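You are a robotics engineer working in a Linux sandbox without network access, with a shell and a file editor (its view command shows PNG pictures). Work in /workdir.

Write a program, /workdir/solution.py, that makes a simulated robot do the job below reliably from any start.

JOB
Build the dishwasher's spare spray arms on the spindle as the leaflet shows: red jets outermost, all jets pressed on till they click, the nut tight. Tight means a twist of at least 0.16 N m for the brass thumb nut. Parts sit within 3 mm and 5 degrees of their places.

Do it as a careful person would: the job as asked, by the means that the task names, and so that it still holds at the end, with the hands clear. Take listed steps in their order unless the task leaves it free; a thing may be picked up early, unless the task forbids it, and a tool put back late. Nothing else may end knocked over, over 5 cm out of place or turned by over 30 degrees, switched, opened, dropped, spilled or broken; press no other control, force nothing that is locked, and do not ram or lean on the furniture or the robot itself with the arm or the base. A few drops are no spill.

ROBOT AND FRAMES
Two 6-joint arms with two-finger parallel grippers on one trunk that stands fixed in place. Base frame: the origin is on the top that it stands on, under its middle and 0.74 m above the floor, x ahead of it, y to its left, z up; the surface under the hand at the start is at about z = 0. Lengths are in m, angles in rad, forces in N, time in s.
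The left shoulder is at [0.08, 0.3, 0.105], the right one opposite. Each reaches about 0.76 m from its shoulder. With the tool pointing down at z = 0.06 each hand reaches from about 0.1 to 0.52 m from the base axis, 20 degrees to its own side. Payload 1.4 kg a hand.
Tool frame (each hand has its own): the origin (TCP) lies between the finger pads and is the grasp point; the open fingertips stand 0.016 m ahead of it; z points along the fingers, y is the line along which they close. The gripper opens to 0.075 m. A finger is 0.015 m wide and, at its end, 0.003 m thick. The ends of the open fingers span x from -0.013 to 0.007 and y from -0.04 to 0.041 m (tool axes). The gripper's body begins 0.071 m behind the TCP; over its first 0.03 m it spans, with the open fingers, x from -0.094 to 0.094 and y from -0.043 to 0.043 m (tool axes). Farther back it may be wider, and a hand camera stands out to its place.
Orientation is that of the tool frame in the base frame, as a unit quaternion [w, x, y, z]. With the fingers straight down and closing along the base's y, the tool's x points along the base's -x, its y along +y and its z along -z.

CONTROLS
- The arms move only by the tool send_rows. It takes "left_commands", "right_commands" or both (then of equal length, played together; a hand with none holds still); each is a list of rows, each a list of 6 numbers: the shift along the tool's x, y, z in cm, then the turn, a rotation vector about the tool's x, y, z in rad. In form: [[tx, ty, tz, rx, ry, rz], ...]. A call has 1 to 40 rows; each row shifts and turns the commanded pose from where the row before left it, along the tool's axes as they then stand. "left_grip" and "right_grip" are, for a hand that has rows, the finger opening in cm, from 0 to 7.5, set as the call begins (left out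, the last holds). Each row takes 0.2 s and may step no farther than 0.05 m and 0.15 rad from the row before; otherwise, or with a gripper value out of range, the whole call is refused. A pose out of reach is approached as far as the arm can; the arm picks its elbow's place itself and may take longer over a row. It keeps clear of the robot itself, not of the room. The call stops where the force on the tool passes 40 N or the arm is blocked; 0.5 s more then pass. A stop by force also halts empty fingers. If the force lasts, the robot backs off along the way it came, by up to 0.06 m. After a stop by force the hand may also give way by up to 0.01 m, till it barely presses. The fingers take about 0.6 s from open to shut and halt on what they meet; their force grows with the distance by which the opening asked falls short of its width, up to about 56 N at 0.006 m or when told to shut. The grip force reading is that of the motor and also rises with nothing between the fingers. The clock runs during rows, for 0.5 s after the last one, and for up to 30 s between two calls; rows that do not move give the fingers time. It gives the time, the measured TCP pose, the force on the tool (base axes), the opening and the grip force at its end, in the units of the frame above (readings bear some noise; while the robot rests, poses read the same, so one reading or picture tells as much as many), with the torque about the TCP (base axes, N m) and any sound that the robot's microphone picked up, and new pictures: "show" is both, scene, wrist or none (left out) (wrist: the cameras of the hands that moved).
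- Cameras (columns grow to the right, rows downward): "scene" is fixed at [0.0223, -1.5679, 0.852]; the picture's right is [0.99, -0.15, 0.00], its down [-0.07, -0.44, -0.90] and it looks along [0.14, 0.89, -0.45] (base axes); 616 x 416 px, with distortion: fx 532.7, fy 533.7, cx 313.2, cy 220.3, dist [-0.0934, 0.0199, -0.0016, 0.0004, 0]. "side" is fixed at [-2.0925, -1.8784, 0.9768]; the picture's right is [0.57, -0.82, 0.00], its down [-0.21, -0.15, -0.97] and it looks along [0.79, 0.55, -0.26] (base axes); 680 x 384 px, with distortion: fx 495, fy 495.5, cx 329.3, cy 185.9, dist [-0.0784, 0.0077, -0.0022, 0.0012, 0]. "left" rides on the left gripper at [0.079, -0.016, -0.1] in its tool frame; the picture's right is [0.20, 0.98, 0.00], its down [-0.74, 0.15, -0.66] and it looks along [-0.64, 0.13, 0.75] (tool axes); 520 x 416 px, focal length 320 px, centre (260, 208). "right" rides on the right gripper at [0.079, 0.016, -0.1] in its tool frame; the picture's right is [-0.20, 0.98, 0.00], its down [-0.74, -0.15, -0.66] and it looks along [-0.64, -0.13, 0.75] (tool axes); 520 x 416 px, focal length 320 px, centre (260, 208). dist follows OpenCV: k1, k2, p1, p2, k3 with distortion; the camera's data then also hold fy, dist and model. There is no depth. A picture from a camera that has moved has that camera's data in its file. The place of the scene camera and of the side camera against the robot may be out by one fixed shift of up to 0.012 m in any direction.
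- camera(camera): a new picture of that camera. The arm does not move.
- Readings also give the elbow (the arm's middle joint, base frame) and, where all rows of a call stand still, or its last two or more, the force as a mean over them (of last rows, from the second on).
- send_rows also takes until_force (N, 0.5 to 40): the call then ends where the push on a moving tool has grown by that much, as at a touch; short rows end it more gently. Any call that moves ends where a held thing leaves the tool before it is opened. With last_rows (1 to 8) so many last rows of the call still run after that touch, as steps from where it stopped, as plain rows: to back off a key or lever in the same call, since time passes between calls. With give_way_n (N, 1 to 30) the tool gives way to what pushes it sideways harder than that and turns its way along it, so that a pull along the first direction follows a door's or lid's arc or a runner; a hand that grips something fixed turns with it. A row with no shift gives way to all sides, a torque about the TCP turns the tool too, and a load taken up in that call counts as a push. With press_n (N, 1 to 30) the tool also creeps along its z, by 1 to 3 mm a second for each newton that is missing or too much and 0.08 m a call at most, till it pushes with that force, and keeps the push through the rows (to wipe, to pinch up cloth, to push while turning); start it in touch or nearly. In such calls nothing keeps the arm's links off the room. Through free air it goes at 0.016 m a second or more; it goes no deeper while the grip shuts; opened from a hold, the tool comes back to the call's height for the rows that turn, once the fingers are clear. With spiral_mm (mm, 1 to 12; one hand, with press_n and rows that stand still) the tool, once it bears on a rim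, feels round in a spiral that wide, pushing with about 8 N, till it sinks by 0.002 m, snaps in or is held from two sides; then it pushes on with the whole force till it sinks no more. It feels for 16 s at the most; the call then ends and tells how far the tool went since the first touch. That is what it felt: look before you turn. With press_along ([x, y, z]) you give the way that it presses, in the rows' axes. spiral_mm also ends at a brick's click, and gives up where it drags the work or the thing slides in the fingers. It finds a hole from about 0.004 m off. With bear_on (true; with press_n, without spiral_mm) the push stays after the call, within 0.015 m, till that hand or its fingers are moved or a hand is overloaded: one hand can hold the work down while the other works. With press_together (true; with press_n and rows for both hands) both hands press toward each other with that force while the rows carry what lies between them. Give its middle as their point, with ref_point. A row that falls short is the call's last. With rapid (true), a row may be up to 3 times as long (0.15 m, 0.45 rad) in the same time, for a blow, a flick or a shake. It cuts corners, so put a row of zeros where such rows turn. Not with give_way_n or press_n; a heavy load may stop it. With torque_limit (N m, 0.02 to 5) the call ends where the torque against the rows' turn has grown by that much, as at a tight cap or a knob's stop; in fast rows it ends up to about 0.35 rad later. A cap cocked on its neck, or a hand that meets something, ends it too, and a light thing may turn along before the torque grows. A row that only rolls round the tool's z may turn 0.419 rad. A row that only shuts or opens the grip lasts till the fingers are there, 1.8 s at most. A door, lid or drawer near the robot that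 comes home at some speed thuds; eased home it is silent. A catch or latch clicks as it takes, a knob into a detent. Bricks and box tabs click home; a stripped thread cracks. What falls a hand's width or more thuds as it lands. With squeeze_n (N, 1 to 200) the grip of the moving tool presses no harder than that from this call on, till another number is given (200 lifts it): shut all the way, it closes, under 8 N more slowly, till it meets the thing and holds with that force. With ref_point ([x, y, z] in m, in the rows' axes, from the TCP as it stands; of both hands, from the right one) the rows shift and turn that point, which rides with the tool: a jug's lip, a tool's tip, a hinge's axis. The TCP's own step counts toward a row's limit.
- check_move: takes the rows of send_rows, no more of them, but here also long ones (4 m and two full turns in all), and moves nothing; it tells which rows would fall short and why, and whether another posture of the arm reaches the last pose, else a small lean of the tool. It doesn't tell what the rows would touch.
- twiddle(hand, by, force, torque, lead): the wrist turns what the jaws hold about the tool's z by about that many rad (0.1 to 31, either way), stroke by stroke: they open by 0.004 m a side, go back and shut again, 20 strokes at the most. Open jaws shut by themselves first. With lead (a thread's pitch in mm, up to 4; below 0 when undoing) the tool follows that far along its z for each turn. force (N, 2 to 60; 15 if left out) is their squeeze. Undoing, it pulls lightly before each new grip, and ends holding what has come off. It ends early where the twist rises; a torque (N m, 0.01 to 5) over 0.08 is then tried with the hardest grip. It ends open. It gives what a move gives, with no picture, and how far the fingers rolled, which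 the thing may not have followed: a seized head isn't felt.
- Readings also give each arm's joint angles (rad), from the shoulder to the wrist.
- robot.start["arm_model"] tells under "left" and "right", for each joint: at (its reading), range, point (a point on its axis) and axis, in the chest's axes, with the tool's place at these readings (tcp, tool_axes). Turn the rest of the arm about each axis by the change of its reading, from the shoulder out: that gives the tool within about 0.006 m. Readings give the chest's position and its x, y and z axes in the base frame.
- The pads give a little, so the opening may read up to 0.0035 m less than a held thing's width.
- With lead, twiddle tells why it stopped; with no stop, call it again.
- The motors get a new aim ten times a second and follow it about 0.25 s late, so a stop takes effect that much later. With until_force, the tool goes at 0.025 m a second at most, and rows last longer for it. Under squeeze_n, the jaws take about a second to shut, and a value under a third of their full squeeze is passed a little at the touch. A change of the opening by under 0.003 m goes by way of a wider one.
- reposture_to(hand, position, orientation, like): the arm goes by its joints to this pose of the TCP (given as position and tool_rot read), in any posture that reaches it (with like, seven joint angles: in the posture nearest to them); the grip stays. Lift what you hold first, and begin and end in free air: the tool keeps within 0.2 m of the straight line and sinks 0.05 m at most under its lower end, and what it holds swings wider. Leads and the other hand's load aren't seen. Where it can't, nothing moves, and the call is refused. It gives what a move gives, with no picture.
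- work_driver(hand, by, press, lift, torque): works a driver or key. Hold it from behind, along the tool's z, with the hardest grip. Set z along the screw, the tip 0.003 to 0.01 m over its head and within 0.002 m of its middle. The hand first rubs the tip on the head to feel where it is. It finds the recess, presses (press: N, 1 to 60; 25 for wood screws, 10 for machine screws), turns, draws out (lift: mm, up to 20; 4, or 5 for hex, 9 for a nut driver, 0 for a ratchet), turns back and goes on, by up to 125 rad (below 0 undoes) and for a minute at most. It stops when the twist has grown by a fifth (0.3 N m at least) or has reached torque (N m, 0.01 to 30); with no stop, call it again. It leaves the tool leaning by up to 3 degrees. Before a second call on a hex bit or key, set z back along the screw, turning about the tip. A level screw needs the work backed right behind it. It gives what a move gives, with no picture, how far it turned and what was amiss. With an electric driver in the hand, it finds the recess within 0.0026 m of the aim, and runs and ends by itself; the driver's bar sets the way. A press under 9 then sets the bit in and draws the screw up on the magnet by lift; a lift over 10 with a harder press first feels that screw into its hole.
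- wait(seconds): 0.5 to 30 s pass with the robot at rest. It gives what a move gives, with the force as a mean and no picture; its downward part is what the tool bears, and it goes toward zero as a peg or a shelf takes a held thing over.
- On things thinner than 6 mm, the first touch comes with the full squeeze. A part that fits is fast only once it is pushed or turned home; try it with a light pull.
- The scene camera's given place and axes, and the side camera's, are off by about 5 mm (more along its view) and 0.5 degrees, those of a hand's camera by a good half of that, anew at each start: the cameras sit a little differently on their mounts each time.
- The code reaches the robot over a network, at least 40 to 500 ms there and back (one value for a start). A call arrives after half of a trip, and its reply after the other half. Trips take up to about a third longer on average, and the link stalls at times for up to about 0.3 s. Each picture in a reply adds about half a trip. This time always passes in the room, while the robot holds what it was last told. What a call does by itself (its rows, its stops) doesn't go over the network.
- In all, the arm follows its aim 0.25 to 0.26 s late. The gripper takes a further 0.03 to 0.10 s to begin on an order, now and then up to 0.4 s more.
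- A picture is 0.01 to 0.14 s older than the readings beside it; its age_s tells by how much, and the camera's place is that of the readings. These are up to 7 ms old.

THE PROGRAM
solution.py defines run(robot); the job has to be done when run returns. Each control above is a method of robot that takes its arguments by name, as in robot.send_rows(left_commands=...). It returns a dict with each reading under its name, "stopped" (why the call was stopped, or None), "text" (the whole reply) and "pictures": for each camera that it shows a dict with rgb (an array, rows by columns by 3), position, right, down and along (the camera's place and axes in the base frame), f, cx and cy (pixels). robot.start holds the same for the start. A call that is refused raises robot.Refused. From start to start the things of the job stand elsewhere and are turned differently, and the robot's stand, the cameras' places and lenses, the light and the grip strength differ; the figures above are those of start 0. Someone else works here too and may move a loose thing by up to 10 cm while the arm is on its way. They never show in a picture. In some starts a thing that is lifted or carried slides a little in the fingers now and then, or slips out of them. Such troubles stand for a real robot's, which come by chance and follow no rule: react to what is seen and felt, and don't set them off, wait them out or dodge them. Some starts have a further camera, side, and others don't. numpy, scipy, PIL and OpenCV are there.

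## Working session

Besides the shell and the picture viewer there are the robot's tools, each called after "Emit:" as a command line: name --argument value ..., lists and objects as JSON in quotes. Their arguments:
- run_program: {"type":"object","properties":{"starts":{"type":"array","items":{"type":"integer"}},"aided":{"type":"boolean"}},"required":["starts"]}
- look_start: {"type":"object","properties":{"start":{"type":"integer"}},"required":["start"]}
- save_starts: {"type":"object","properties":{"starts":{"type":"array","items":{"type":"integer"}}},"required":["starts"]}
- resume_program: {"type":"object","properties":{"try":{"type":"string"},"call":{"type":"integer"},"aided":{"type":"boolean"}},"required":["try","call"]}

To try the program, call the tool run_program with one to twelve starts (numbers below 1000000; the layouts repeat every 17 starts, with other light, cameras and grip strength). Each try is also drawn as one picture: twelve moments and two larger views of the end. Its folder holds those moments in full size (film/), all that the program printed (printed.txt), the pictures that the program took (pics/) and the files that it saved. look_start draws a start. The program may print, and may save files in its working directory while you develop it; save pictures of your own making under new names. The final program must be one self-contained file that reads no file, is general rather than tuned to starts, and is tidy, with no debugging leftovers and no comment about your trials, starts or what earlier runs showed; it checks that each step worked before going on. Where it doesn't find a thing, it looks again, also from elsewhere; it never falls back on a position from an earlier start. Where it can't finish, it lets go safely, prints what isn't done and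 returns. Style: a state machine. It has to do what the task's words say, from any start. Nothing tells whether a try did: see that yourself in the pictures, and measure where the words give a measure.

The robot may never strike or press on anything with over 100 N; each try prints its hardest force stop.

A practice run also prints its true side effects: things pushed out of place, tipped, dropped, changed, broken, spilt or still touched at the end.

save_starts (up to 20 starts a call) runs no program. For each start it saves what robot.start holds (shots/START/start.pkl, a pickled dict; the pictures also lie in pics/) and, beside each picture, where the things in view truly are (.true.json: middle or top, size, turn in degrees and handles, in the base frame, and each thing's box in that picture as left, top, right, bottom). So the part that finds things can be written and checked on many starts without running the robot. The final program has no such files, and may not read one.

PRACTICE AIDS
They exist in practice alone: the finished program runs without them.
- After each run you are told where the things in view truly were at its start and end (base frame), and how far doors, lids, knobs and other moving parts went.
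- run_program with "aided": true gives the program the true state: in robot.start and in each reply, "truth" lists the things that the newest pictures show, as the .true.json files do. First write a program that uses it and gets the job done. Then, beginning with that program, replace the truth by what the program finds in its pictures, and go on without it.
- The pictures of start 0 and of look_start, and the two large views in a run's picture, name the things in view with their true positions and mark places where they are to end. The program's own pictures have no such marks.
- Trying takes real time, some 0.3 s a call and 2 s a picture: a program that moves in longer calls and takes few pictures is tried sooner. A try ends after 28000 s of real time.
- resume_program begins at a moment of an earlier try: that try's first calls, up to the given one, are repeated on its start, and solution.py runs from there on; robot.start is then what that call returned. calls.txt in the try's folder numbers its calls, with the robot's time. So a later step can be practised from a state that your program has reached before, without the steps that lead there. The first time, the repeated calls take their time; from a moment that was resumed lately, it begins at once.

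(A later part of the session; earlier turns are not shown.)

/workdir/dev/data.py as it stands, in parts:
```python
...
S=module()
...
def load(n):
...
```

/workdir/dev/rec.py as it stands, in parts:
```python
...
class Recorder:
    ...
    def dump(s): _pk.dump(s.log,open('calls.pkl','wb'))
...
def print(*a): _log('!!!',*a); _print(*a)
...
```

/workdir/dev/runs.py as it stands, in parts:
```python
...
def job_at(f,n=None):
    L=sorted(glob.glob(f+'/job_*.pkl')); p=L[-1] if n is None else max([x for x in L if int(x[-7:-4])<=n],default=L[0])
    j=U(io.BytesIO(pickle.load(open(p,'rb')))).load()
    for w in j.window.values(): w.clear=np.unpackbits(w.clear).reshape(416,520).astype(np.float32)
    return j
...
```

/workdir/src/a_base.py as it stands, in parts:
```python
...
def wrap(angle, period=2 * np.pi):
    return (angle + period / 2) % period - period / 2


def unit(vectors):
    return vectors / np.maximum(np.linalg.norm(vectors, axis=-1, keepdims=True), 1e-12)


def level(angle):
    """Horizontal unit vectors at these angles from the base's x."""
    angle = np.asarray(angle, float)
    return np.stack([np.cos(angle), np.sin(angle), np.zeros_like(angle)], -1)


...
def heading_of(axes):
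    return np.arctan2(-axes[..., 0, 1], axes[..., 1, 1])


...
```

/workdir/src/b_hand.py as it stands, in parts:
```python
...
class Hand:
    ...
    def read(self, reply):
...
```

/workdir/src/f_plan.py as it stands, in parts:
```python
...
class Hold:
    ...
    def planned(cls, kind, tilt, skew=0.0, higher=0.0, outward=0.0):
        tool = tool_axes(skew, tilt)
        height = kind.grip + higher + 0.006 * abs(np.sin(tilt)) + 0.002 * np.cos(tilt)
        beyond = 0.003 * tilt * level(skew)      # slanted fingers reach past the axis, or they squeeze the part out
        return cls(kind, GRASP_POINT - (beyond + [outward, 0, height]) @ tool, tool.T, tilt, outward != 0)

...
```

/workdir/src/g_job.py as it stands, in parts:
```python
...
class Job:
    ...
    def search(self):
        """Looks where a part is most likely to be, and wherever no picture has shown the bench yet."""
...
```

```bash
cd /workdir && cat > dev/ev_bias.py <<'EOF'
"""where the threaded part ends relative to its aim, in the heading frame"""
import sys; sys.path.insert(0,'dev')
from runs import *
np.set_printoptions(precision=1,suppress=True,linewidth=200)
R={}
for f in sys.argv[1:]:
    log=pickle.load(open(f+'/calls.pkl','rb')); GL={g[0]:g for g in pickle.load(open(f+'/glides.pkl','rb'))}
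    L=open(f+'/log.txt').read().split('\n'); st=[(i,int(m[1]),m[2]) for i,l in enumerate(L) if (m:=re.match(r'#(\d+) t=\d+ cpu=\d+ (\w+)',l))]
    for (i,n,s),(i2,n2,s2) in zip(st,st[1:]):
        if s not in('THREAD','START_NUT') or any('!!!' in l for l in L[i:i2]): continue
        plan=[l for l in L[:i] if l.startswith('   plan')][-1]; name=' '.join(plan.split()[1:3]); side='left' if ' left ' in plan else 'right'
        j=job_at(f,n); h=[h for h in j.hands if h.side==side][0]; tilt=float(plan.split('tilt ')[1][:4])
        if s=='THREAD': k=int([re.search(r'#(\d+)',l)[1] for l in L[i:i2] if 'settle' in l][-1])
        else: k=max(k for k in range(n,n2) if k in GL and GL[k][3]==3 and (k+1) not in GL)
        g=GL[k]; p,A=h.planned(g[7]); q,_=h.planned(g[5]); hd=S.heading_of(A); d=(p-q)*1e3
        rad=S.unit((p-h.chain.shoulder)*[1,1,0])
        R.setdefault(name,[]).append((d@S.level(hd),d@S.level(hd+np.pi/2),tilt,d@rad,d@np.cross(S.UP,rad),np.degrees(S.wrap(hd-np.arctan2(rad[1],rad[0]))),side=='left'))
for k,v in R.items():
    v=np.array(v); print(k,len(v),'head frame mean',v[:,:2].mean(0),'sd',v[:,:2].std(0),'radial frame',v[:,3:5].mean(0),v[:,3:5].std(0),'L/R across',v[v[:,6]==1,1].mean().round(1),v[v[:,6]==0,1].mean().round(1))
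    if 'brass' in k: print(v[np.argsort(v[:,5])])
pickle.dump(R,open('/tmp/bias.pkl','wb'))
EOF
python3 dev/ev_bias.py runs/027_* runs/028_* runs/029_* 2>&1 | tail -50
```

```text
slide ring 36 head frame mean [-0.1  0.2] sd [0.7 0.6] radial frame [-0.1  0.2] [0.7 0.6] L/R across 0.0 0.3
wide wash 33 head frame mean [0.2 0. ] sd [0.6 0.8] radial frame [0.1 0. ] [0.7 0.6] L/R across -0.1 0.1
spacer bush 32 head frame mean [0.2 0. ] sd [0.6 0.7] radial frame [ 0.1 -0. ] [0.7 0.6] L/R across -0.1 0.1
thin rinse 32 head frame mean [0.3 0. ] sd [0.9 0.7] radial frame [ 0.1 -0. ] [0.7 0.9] L/R across 0.2 -0.1
brass thumb 25 head frame mean [ 1.  -0.1] sd [1.  1.5] radial frame [0.9 0.5] [1.1 1.3] L/R across 0.1 -0.2
[[ 2.6  1.7  0.6  1.9  2.5 20.3  0. ]
 [ 1.1 -0.7  0.3  1.3 -0.1 26.6  0. ]
 [ 1.6  1.9  0.3  0.5  2.5 29.1  0. ]
 [ 1.2 -2.   0.3  2.2 -0.9 36.8  0. ]
 [ 1.2  0.8  0.3  0.5  1.3 37.3  0. ]
 [ 0.5 -2.8  0.6  2.1 -1.9 37.6  0. ]
 [ 1.1  1.1  0.6  0.2  1.6 38.4  0. ]
 [-0.6 -0.2  0.1 -0.3 -0.5 38.5  0. ]
 [ 3.3 -1.3  0.1  3.4  1.1 38.6  0. ]
 [-0.1  0.4  0.3 -0.3  0.3 38.7  0. ]
 [-0.3  2.4  0.3 -1.7  1.7 39.   0. ]
 [ 2.1  0.6  0.5  1.3  1.7 39.1  0. ]
 [ 0.8 -1.1  0.3  1.3 -0.4 39.2  0. ]
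 [ 0.3 -0.4  0.3  0.5 -0.1 39.2  0. ]
 [ 1.1 -2.2  0.5  2.2 -1.  39.5  0. ]
 [ 1.9  1.   0.3  0.8  1.9 39.5  0. ]
 [-0.1 -1.3  0.5  0.7 -1.1 39.6  0. ]
 [-0.9 -0.8  0.3 -0.2 -1.2 39.7  0. ]
 [ 1.  -2.2  0.5  2.3 -0.9 44.6  0. ]
 [ 0.4  1.5  0.5 -0.8  1.4 44.6  0. ]
 [ 0.4 -1.8  0.7  1.6 -1.  45.2  0. ]
 [ 1.3  0.1  0.6  0.8  1.  47.9  1. ]
 [ 1.8  2.1  0.6 -0.5  2.7 50.9  0. ]
 [ 1.9  0.6  0.3  0.7  1.9 53.2  1. ]
 [ 1.3 -0.3  0.5  1.   1.  56.8  1. ]]
```

```bash
cd /workdir; ls; wc src/*; cat mk.sh
```

```text
__pycache__
bak
dev
mk.sh
pics
runs
shots
solution.py
src
start0
   125    608   5288 src/a_base.py
   288   1579  13837 src/b_hand.py
    60    374   2897 src/c_parts.py
   263   1998  14778 src/d_vision.py
   367   2231  18970 src/e_bench.py
   418   2762  21733 src/f_plan.py
   586   3050  28216 src/g_job.py
  2107  12602 105719 total
#!/bin/sh
# ./mk.sh final | dev [resume.pkl]
cd /workdir
if [ "$1" = final ]; then cat src/*.py > solution.py; else cat src/*.py dev/rec.py > solution.py; [ -n "$2" ] && sed -i "s|^RESUME=None|RESUME='/workdir/$2'|" solution.py; fi
python3 -m py_compile solution.py && wc -l solution.py
```

```bash
cd /workdir; cat src/a_base.py src/b_hand.py
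```

```text
"""Builds the dishwasher's spray arm set on its spindle.

The hands first survey the bench with their cameras. That gives a map of the parts and,
from the same pictures, the errors of the arms' readings. A state machine (class Job) then
takes the parts in the leaflet's order: it plans a grasp, looks again, picks, fits, and
checks the fit. Lengths are in m and angles in rad, in the base frame unless noted.
"""
from collections import Counter
from contextlib import suppress
from copy import copy
from dataclasses import dataclass, field, replace
from itertools import combinations, permutations, product

import cv2
import numpy as np
from scipy.spatial.transform import Rotation

cv2.setNumThreads(1)


# ---------------------------------------------------------------------------- geometry

UP = np.array([0.0, 0.0, 1.0])
LEAST_ELBOW_BEND = 0.5       # with a straighter elbow the arm strays from its rows


def wrap(angle, period=2 * np.pi):
    return (angle + period / 2) % period - period / 2


def unit(vectors):
    return vectors / np.maximum(np.linalg.norm(vectors, axis=-1, keepdims=True), 1e-12)


def level(angle):
    """Horizontal unit vectors at these angles from the base's x."""
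    angle = np.asarray(angle, float)
    return np.stack([np.cos(angle), np.sin(angle), np.zeros_like(angle)], -1)


def rotation(vector):
    return Rotation.from_rotvec(vector).as_matrix()


def rotation_vector(matrix):
    return Rotation.from_matrix(matrix).as_rotvec()


def tool_axes(heading, tilt):
    """Fingers down and tilted toward `heading`, closing along a level line across it."""
    heading, tilt = np.broadcast_arrays(heading, tilt)
    across = level(heading + np.pi / 2)
    along = np.sin(tilt)[..., None] * level(heading) - np.cos(tilt)[..., None] * UP
    return np.stack([np.cross(across, along), across, along], -1)


def heading_of(axes):
    return np.arctan2(-axes[..., 0, 1], axes[..., 1, 1])


def polyline(corners, spacing):
    """Points along straight lines through the corners, without the first corner."""
    corners = np.asarray(corners, float)
    pieces = []
    for a, b in zip(corners[:-1], corners[1:]):
        count = max(1, int(np.ceil(np.linalg.norm((b - a) / spacing))))
        pieces.append(np.linspace(a, b, count + 1)[1:])
    return np.concatenate(pieces)


class Chain:
    """Kinematics of one arm as its readings give them, for many postures at once."""

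    def __init__(self, model, chest):
        self.used = [i for i, (low, high) in enumerate(model["range"]) if high > low]
        self.home = np.array(model["at"])[self.used]
        self.low, self.high = np.array(model["range"])[self.used].T
        self.low[2] = LEAST_ELBOW_BEND
        self.points = np.array(model["point"])[self.used] + chest
        self.axes = unit(np.array(model["axis"], float)[self.used])
        self.crosses = np.cross(np.eye(3), self.axes[:, None])
        self.tcp = np.array(model["tcp"]) + chest
        self.tool = Rotation.from_matrix(np.array(model["tool_axes"]).T).as_matrix()
        self.shoulder = self.points[0]

    def forward(self, joints, jacobian=False):
        turn, shift = np.eye(3), np.zeros(3)
        axes, points = [], []
        for i, (point, cross) in enumerate(zip(self.points, self.crosses)):
            angle = (joints[..., i] - self.home[i])[..., None, None]
            pivot = turn @ point + shift
            turn = turn @ (np.eye(3) + np.sin(angle) * cross + (1 - np.cos(angle)) * (cross @ cross))
            shift = pivot - turn @ point
            axes.append(turn @ self.axes[i])
            points.append(turn @ point + shift)
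        position = turn @ self.tcp + shift
        if not jacobian:
            return position, turn @ self.tool
        axes, points = np.stack(axes, -2), np.stack(points, -2)
        columns = np.concatenate([np.cross(axes, position[..., None, :] - points), axes], -1)
        return position, turn @ self.tool, columns.swapaxes(-1, -2)

    def inverse(self, position, axes, seed=None):
        """Joint angles for these poses, and whether each pose was reached."""
        if seed is None:
            away = position - self.shoulder
            azimuth = np.arctan2(away[..., 1], away[..., 0])
            seed = np.broadcast_to(self.home, azimuth.shape + (6,)).copy()
            seed[..., 0] += np.sign(self.axes[0, 2]) * azimuth
            seed[..., 5] += np.sign(self.axes[5, 2]) * wrap(heading_of(axes) - azimuth)
        joints = np.broadcast_to(seed, position.shape[:-1] + (6,)).copy()
        weight = np.array([1, 1, 1, 0.3, 0.3, 0.3])
        for _ in range(25):
            now, now_axes, columns = self.forward(joints, True)
            twist = 0.5 * np.cross(now_axes, axes, axis=-2).sum(-1)
            miss = np.concatenate([position - now, twist], -1) * weight
            size = np.linalg.norm(miss, axis=-1)
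            if size.max() < 1e-5:
                break
            columns = columns * weight[:, None]
            rows = columns.swapaxes(-1, -2)
            step = (rows @ np.linalg.solve(columns @ rows + 1e-5 * np.eye(6), miss[..., None]))[..., 0]
            joints += step * 0.4 / np.maximum(np.abs(step).max(-1, keepdims=True), 0.4)
            joints = np.clip(joints, self.low - 0.2, self.high + 0.2)
        return joints, size < 3e-4


# ---------------------------------------------------------------------------- the hands

FRICTION = np.array([9, 24, 18, 14, 10, 10]) * 1e-3    # how far a joint trails its command
SHAKE = FRICTION * [1, 1, -1, 1, 1, 1]                 # frees all joints, hardly moves the TCP
PLAY = np.array([3.1, 0.5, 0.2, 0.4, 1.2, 1.6]) * 1e-3  # of the gears, to each side
FLEX = np.array([0, 26, 5, 48, 130, 0]) * 1e-3         # bending for each metre of the hand's lever
HAND_MIDDLE = np.array([-0.044, 0.0, -0.1])
OPEN = 0.075

# What a hand's calibration holds, with the spread expected of it: offsets of the joint
# readings, shift and turn of the camera on its mount, shift and turn of the arm's base.
ERROR_SPREAD = np.r_[np.radians([0.3, 0.8, 0.8, 3, 1.3, 2.5]), [0.004] * 3, np.radians([0.35] * 3),
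                     [0.02, 0.005, 0.008], np.radians([0.5, 1, 0.3])]


# A finger's outline in the tool frame: x, z and thickness. It flares out toward -x.
FINGER = np.array([(7, -55, 24), (7, -15, 7), (5, 16, 3), (-4, 16, 3), (-33, -15, 7),
                   (-50, -33, 15), (-100, -50, 22), (-100, -62, 24)]) * 1e-3
FINGERTIPS = np.array([[0.004, -0.0399, 0.0165], [0.004, 0.0399, 0.0165]])    # as pictured, when open


def gripper_pieces(opening):
    """Corners of the two fingers and of the palm, in the tool frame."""
    x, z, thickness = FINGER.T
    fingers = [np.vstack([np.c_[x, side * (opening / 2 + 0 * x), z], np.c_[x, side * (opening / 2 + thickness), z]])
               for side in (-1, 1)]
    return fingers + [np.array(list(product((-0.1, 0.0), (-0.06, 0.06), (-0.062, -0.08))))]


class Halted(Exception):
    """A move did not run to its end."""


@dataclass(eq=False)
class Shot:
    """A wrist picture, with the state of the arm that took it."""
    hand: "Hand"
    rgb: np.ndarray
    joints: np.ndarray
    opening: float
    focal: float
    centre: np.ndarray
    place: np.ndarray = None
    axes: np.ndarray = None
    tones: np.ndarray = None
    clear: np.ndarray = None

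    def locate(self):
        """Works out where the camera was, by the hand's present calibration."""
        self.place, self.axes = self.hand.camera(self.joints)
        return self

    def prepare(self):
        """Makes the log picture, in which contrast is the same in light and shade, and masks the gripper."""
        self.locate()
        self.tones = np.log(cv2.GaussianBlur(self.rgb.astype(np.float32), (0, 0), 0.6) + 10)
        self.clear = np.ones(self.rgb.shape[:2], np.float32)
        position, axes = self.hand.pose(self.joints)
        for piece in gripper_pieces(self.opening):
            self.hide(piece @ axes.T + position)
        return self

    def forget(self):
        self.tones = self.clear = None

    def hide(self, points):
        """Masks the convex thing that has these corners."""
        points = points[(points - self.place) @ self.axes[:, 2] > 0.02]
        if len(points) > 2:
            cv2.fillConvexPoly(self.clear, cv2.convexHull(self.project(points).round().astype(np.int32)), 0)

    def project(self, points):
        local = (points - self.place) @ self.axes
        return local[..., :2] / np.maximum(local[..., 2:], 1e-3) * self.focal + self.centre

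    def ray(self, pixels):
        flat = (pixels - self.centre) / self.focal
        return np.concatenate([flat, np.ones_like(flat[..., :1])], -1) @ self.axes.T

    def at_height(self, pixels, z):
        ray = self.ray(pixels)
        return self.place + ray * (z - self.place[2]) / np.minimum(ray[..., 2:], -1e-3)

    def shift_onto(self, pixel, point, loose=(0.0, 0.0, 0.0)):
        """The least shift that brings a point onto a pixel's ray; `loose` is a way that it goes more easily."""
        ray, weights = self.ray(pixel), np.linalg.inv(np.eye(3) + np.outer(loose, loose))
        return self.place + ray * (ray @ weights @ (point - self.place)) / (ray @ weights @ ray) - point

    def scale(self, point):
        """Pixels to the metre at this point."""
        return self.focal / np.maximum((point - self.place) @ self.axes[:, 2], 1e-3)

    def steepness(self, point):
        """Sine of the angle at which the camera looks down on this point."""
        return unit(self.place - point)[..., 2]

    def sees(self, pixels):
        return sample(self.clear, pixels) > 0.99

    def shows(self, points):
        """Which points are in plain view: unmasked, near, and seen from well above."""
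        return self.sees(self.project(points)) & (self.steepness(points) > 0.58) & \
            (np.linalg.norm(points - self.place, axis=-1) < 0.42) & ((points - self.place) @ self.axes[:, 2] > 0.05)


def sample(picture, pixels):
    """The picture's values at these pixels; zero outside it."""
    grid = np.float32(pixels).reshape(-1, pixels.shape[-2] if pixels.ndim > 1 else 1, 2)
    values = cv2.remap(picture, np.clip(grid, -9, 9999), None, cv2.INTER_LINEAR)
    return values.reshape(pixels.shape[:-1] + picture.shape[2:])


class Hand:
    """One arm with its gripper and camera. Poses here are true ones, not read ones."""

    def __init__(self, robot, side):
        start = robot.start
        self.robot, self.side = robot, side
        self.chain = Chain(start["arm_model"][side], np.array(start["chest position"]))
        self.error = np.zeros(len(ERROR_SPREAD))
        self.sag = np.zeros(6)
        self.heard = []
        self.troublesome = []        # postures that the arm could not be brought to
        self.read(start)
        self.resync()
        picture = start["pictures"][side]
        position, axes = self.command
        self.mount = axes.T @ (picture["position"] - position), axes.T @ self.picture_axes(picture)

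    @staticmethod
    def picture_axes(picture):
        columns = np.array([picture["right"], picture["down"], picture["along"]]).T
        return Rotation.from_matrix(columns).as_matrix()

    def read(self, reply):
        key = self.side + "_"
        w, x, y, z = reply[key + "tool_rot"]
        self.reading = np.array(reply[key + "position"]), Rotation.from_quat([x, y, z, w]).as_matrix()
        self.angles = list(reply[key + "joint angles"])
        self.joints = self.chain.inverse(*self.reading, np.array(self.angles)[self.chain.used])[0]
        self.opening = reply[key + "width"]
        self.twist = reply[key + "wrist_torque"][2]
        if reply.get("heard"):
            self.heard.append(str(reply["heard"]))

    def resync(self):
        """After a stop the robot takes the measured pose for the commanded one."""
        self.command = self.reading
        self.ordered = self.aim = self.joints

    def check(self, reply):
        """Reads a move's reply, and raises Halted if the move was cut short."""
        self.read(reply)
        if reply["stopped"] or "commanded pose is now" in reply["text"] or any("reach" in key for key in reply):
            self.abandon_move()
            raise Halted(reply["stopped"] or "a pose was out of reach")

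    def abandon_move(self):
        self.troublesome.append(self.aim)
        self.resync()

    def anchor(self):
        """Rows are relative; this absolute move makes sure of the commanded pose."""
        position, axes = self.command
        x, y, z, w = Rotation.from_matrix(axes).as_quat().tolist()
        with suppress(self.robot.Refused):
            self.check(self.robot.reposture_to(hand=self.side, position=position.tolist(), orientation=[w, x, y, z],
                                               like=self.angles))

    def pose(self, joints, error=None):
        error = self.error if error is None else error
        position, axes = self.chain.forward(joints + error[:6])
        turn, base = rotation(error[15:18]), self.chain.shoulder
        return (position - base) @ turn.T + base + error[12:15], turn @ axes

    def camera(self, joints, error=None):
        error = self.error if error is None else error
        position, axes = self.pose(joints, error)
        place, turn = self.camera_in_tool(error)
        return position + axes @ place, axes @ turn

    def camera_in_tool(self, error=None):
        error = self.error if error is None else error
        return self.mount[0] + error[6:9], self.mount[1] @ rotation(error[9:12])

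    def bending(self, joints):
        """How far the hand's weight turns the links away from their readings."""
        _, axes, columns = self.chain.forward(joints, True)
        lever = columns[..., 2, :] + np.cross(columns[..., 3:, :], (axes @ HAND_MIDDLE)[..., None], axis=-2)[..., 2, :]
        return -FLEX * lever

    def links(self, joints):
        """Where the links stand: bent, and behind the motors by the gears' play."""
        return joints + self.bending(joints) - PLAY * np.tanh((self.ordered - joints) / 0.005)

    def now(self):
        return self.pose(self.links(self.joints))

    def planned(self, joints):
        return self.pose(joints + self.bending(joints))

    def solve(self, position, axes, seed=None):
        """Joint readings for true poses, and how far each is from a joint's limit."""
        turn, base = rotation(self.error[15:18]), self.chain.shoulder
        joints, reached = self.chain.inverse((position - self.error[12:15] - base) @ turn + base,
                                             turn.T @ axes, seed)
        joints = joints - self.error[:6]
        joints = joints - self.bending(joints)
        room = np.minimum(joints - self.chain.low, self.chain.high - joints).min(-1)
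        return joints, np.where(reached, room, -1.0)

    def steps(self, orders):
        """Joint angles that lead through these, each no more than a row from the one before."""
        path = np.vstack([self.ordered, np.clip(orders, self.chain.low + 0.004, self.chain.high - 0.004)])
        positions, axes = self.chain.forward(path)
        turns = rotation_vector(axes[:-1].swapaxes(1, 2) @ axes[1:])
        counts = np.maximum(np.linalg.norm(np.diff(positions, axis=0), axis=1) / 0.042,
                            np.linalg.norm(turns, axis=1) / 0.135)
        return np.concatenate([np.linspace(a, b, int(n) + 2)[1:] for a, b, n in zip(path, path[1:], counts)])

    def rows(self, steps):
        """Rows for these steps, and the pose they end at. The robot rounds rows, so each makes up for the last."""
        (position, axes), rows = self.command, []
        for next_position, next_axes in zip(*self.chain.forward(steps)):
            shift, turn = (100 * (next_position - position) @ axes).round(2), rotation_vector(axes.T @ next_axes).round(3)
            position, axes = position + axes @ shift / 100, axes @ rotation(turn)
            rows.append([*shift.tolist(), *turn.tolist()])
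        return rows, (position, axes)

    def send(self, orders, opening=None, **options):
        steps = self.steps(orders)
        if opening is not None:
            options[self.side + "_grip"] = float(100 * np.clip(opening, 0, OPEN))
        for batch in np.split(steps, range(40, len(steps), 40)):
            options[self.side + "_commands"], end = self.rows(batch)
            self.check(self.robot.send_rows(**options))
            self.ordered, self.command = batch[-1], end

    def follow(self, path, rest=0, **options):
        """Goes through joint waypoints, with the command ahead by each joint's friction."""
        steps = np.diff(np.vstack([self.aim, path]), axis=0)
        orders = path + self.sag + 0.8 * FRICTION * np.tanh(steps / 0.004)
        self.aim = path[-1]
        self.send(np.vstack([orders] + [orders[-1]] * rest), **options)

    def line(self, position, axes, spacing):
        """Joint waypoints of the straight way from where the hand is aimed to this pose."""
        start, start_axes = self.planned(self.aim)
        turn = rotation_vector(axes @ start_axes.T)
        count = int(max(np.linalg.norm(position - start) / spacing, np.linalg.norm(turn) / 0.1)) + 1
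        shares = np.linspace(0, 1, count + 1)[1:, None]
        path, room = self.solve(start + shares * (position - start), rotation(shares * turn) @ start_axes, self.aim)
        if room.min() < -0.02:
            raise Halted("a pose is out of reach")
        return path

    def glide(self, path, calming=0, opening=None):
        """Goes through joint waypoints with a slight shake, so that friction holds no joint back."""
        strength = np.r_[np.full(len(path), 1.3), np.linspace(1.6, 0.6, calming), 0, 0]
        path = np.vstack([path] + [path[-1]] * (calming + 2))
        self.aim = path[-1]
        self.send(path + self.sag + (strength * (-1) ** np.arange(len(path)))[:, None] * SHAKE, opening)

    def settle(self, position, axes, sideways=0.001, upright=0.0015, tries=3, spacing=0.005):
        """Goes straight to a pose and works off what is left of the error. Gives that rest."""
        for _ in range(tries):
            self.glide(self.line(position, axes, spacing), calming=12)
            miss = self.now()[0] - position
            behind = self.aim + self.bending(self.joints) - self.links(self.joints)
            self.sag = np.clip(self.sag + 0.7 * behind, -0.025, 0.025)
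            if np.linalg.norm(miss[:2]) < sideways and abs(miss[2]) < upright:
                break
        return miss

    def grip(self, opening):
        self.send(np.tile(self.ordered, (6 if opening == 0 else 4, 1)), opening=opening, squeeze_n=200)

    def hears(self, sound):
        return any(sound in text for text in self.heard)

    def shot(self):
        picture = self.robot.camera(camera=self.side)["pictures"][self.side]
        axes = self.picture_axes(picture) @ self.mount[1].T
        joints = self.chain.inverse(picture["position"] - axes @ self.mount[0], axes, self.joints)[0]
        centre = np.array([picture["cx"], picture["cy"]]) - 0.5
        return Shot(self, np.asarray(picture["rgb"]), self.links(joints), self.opening, picture["f"], centre).locate()
```

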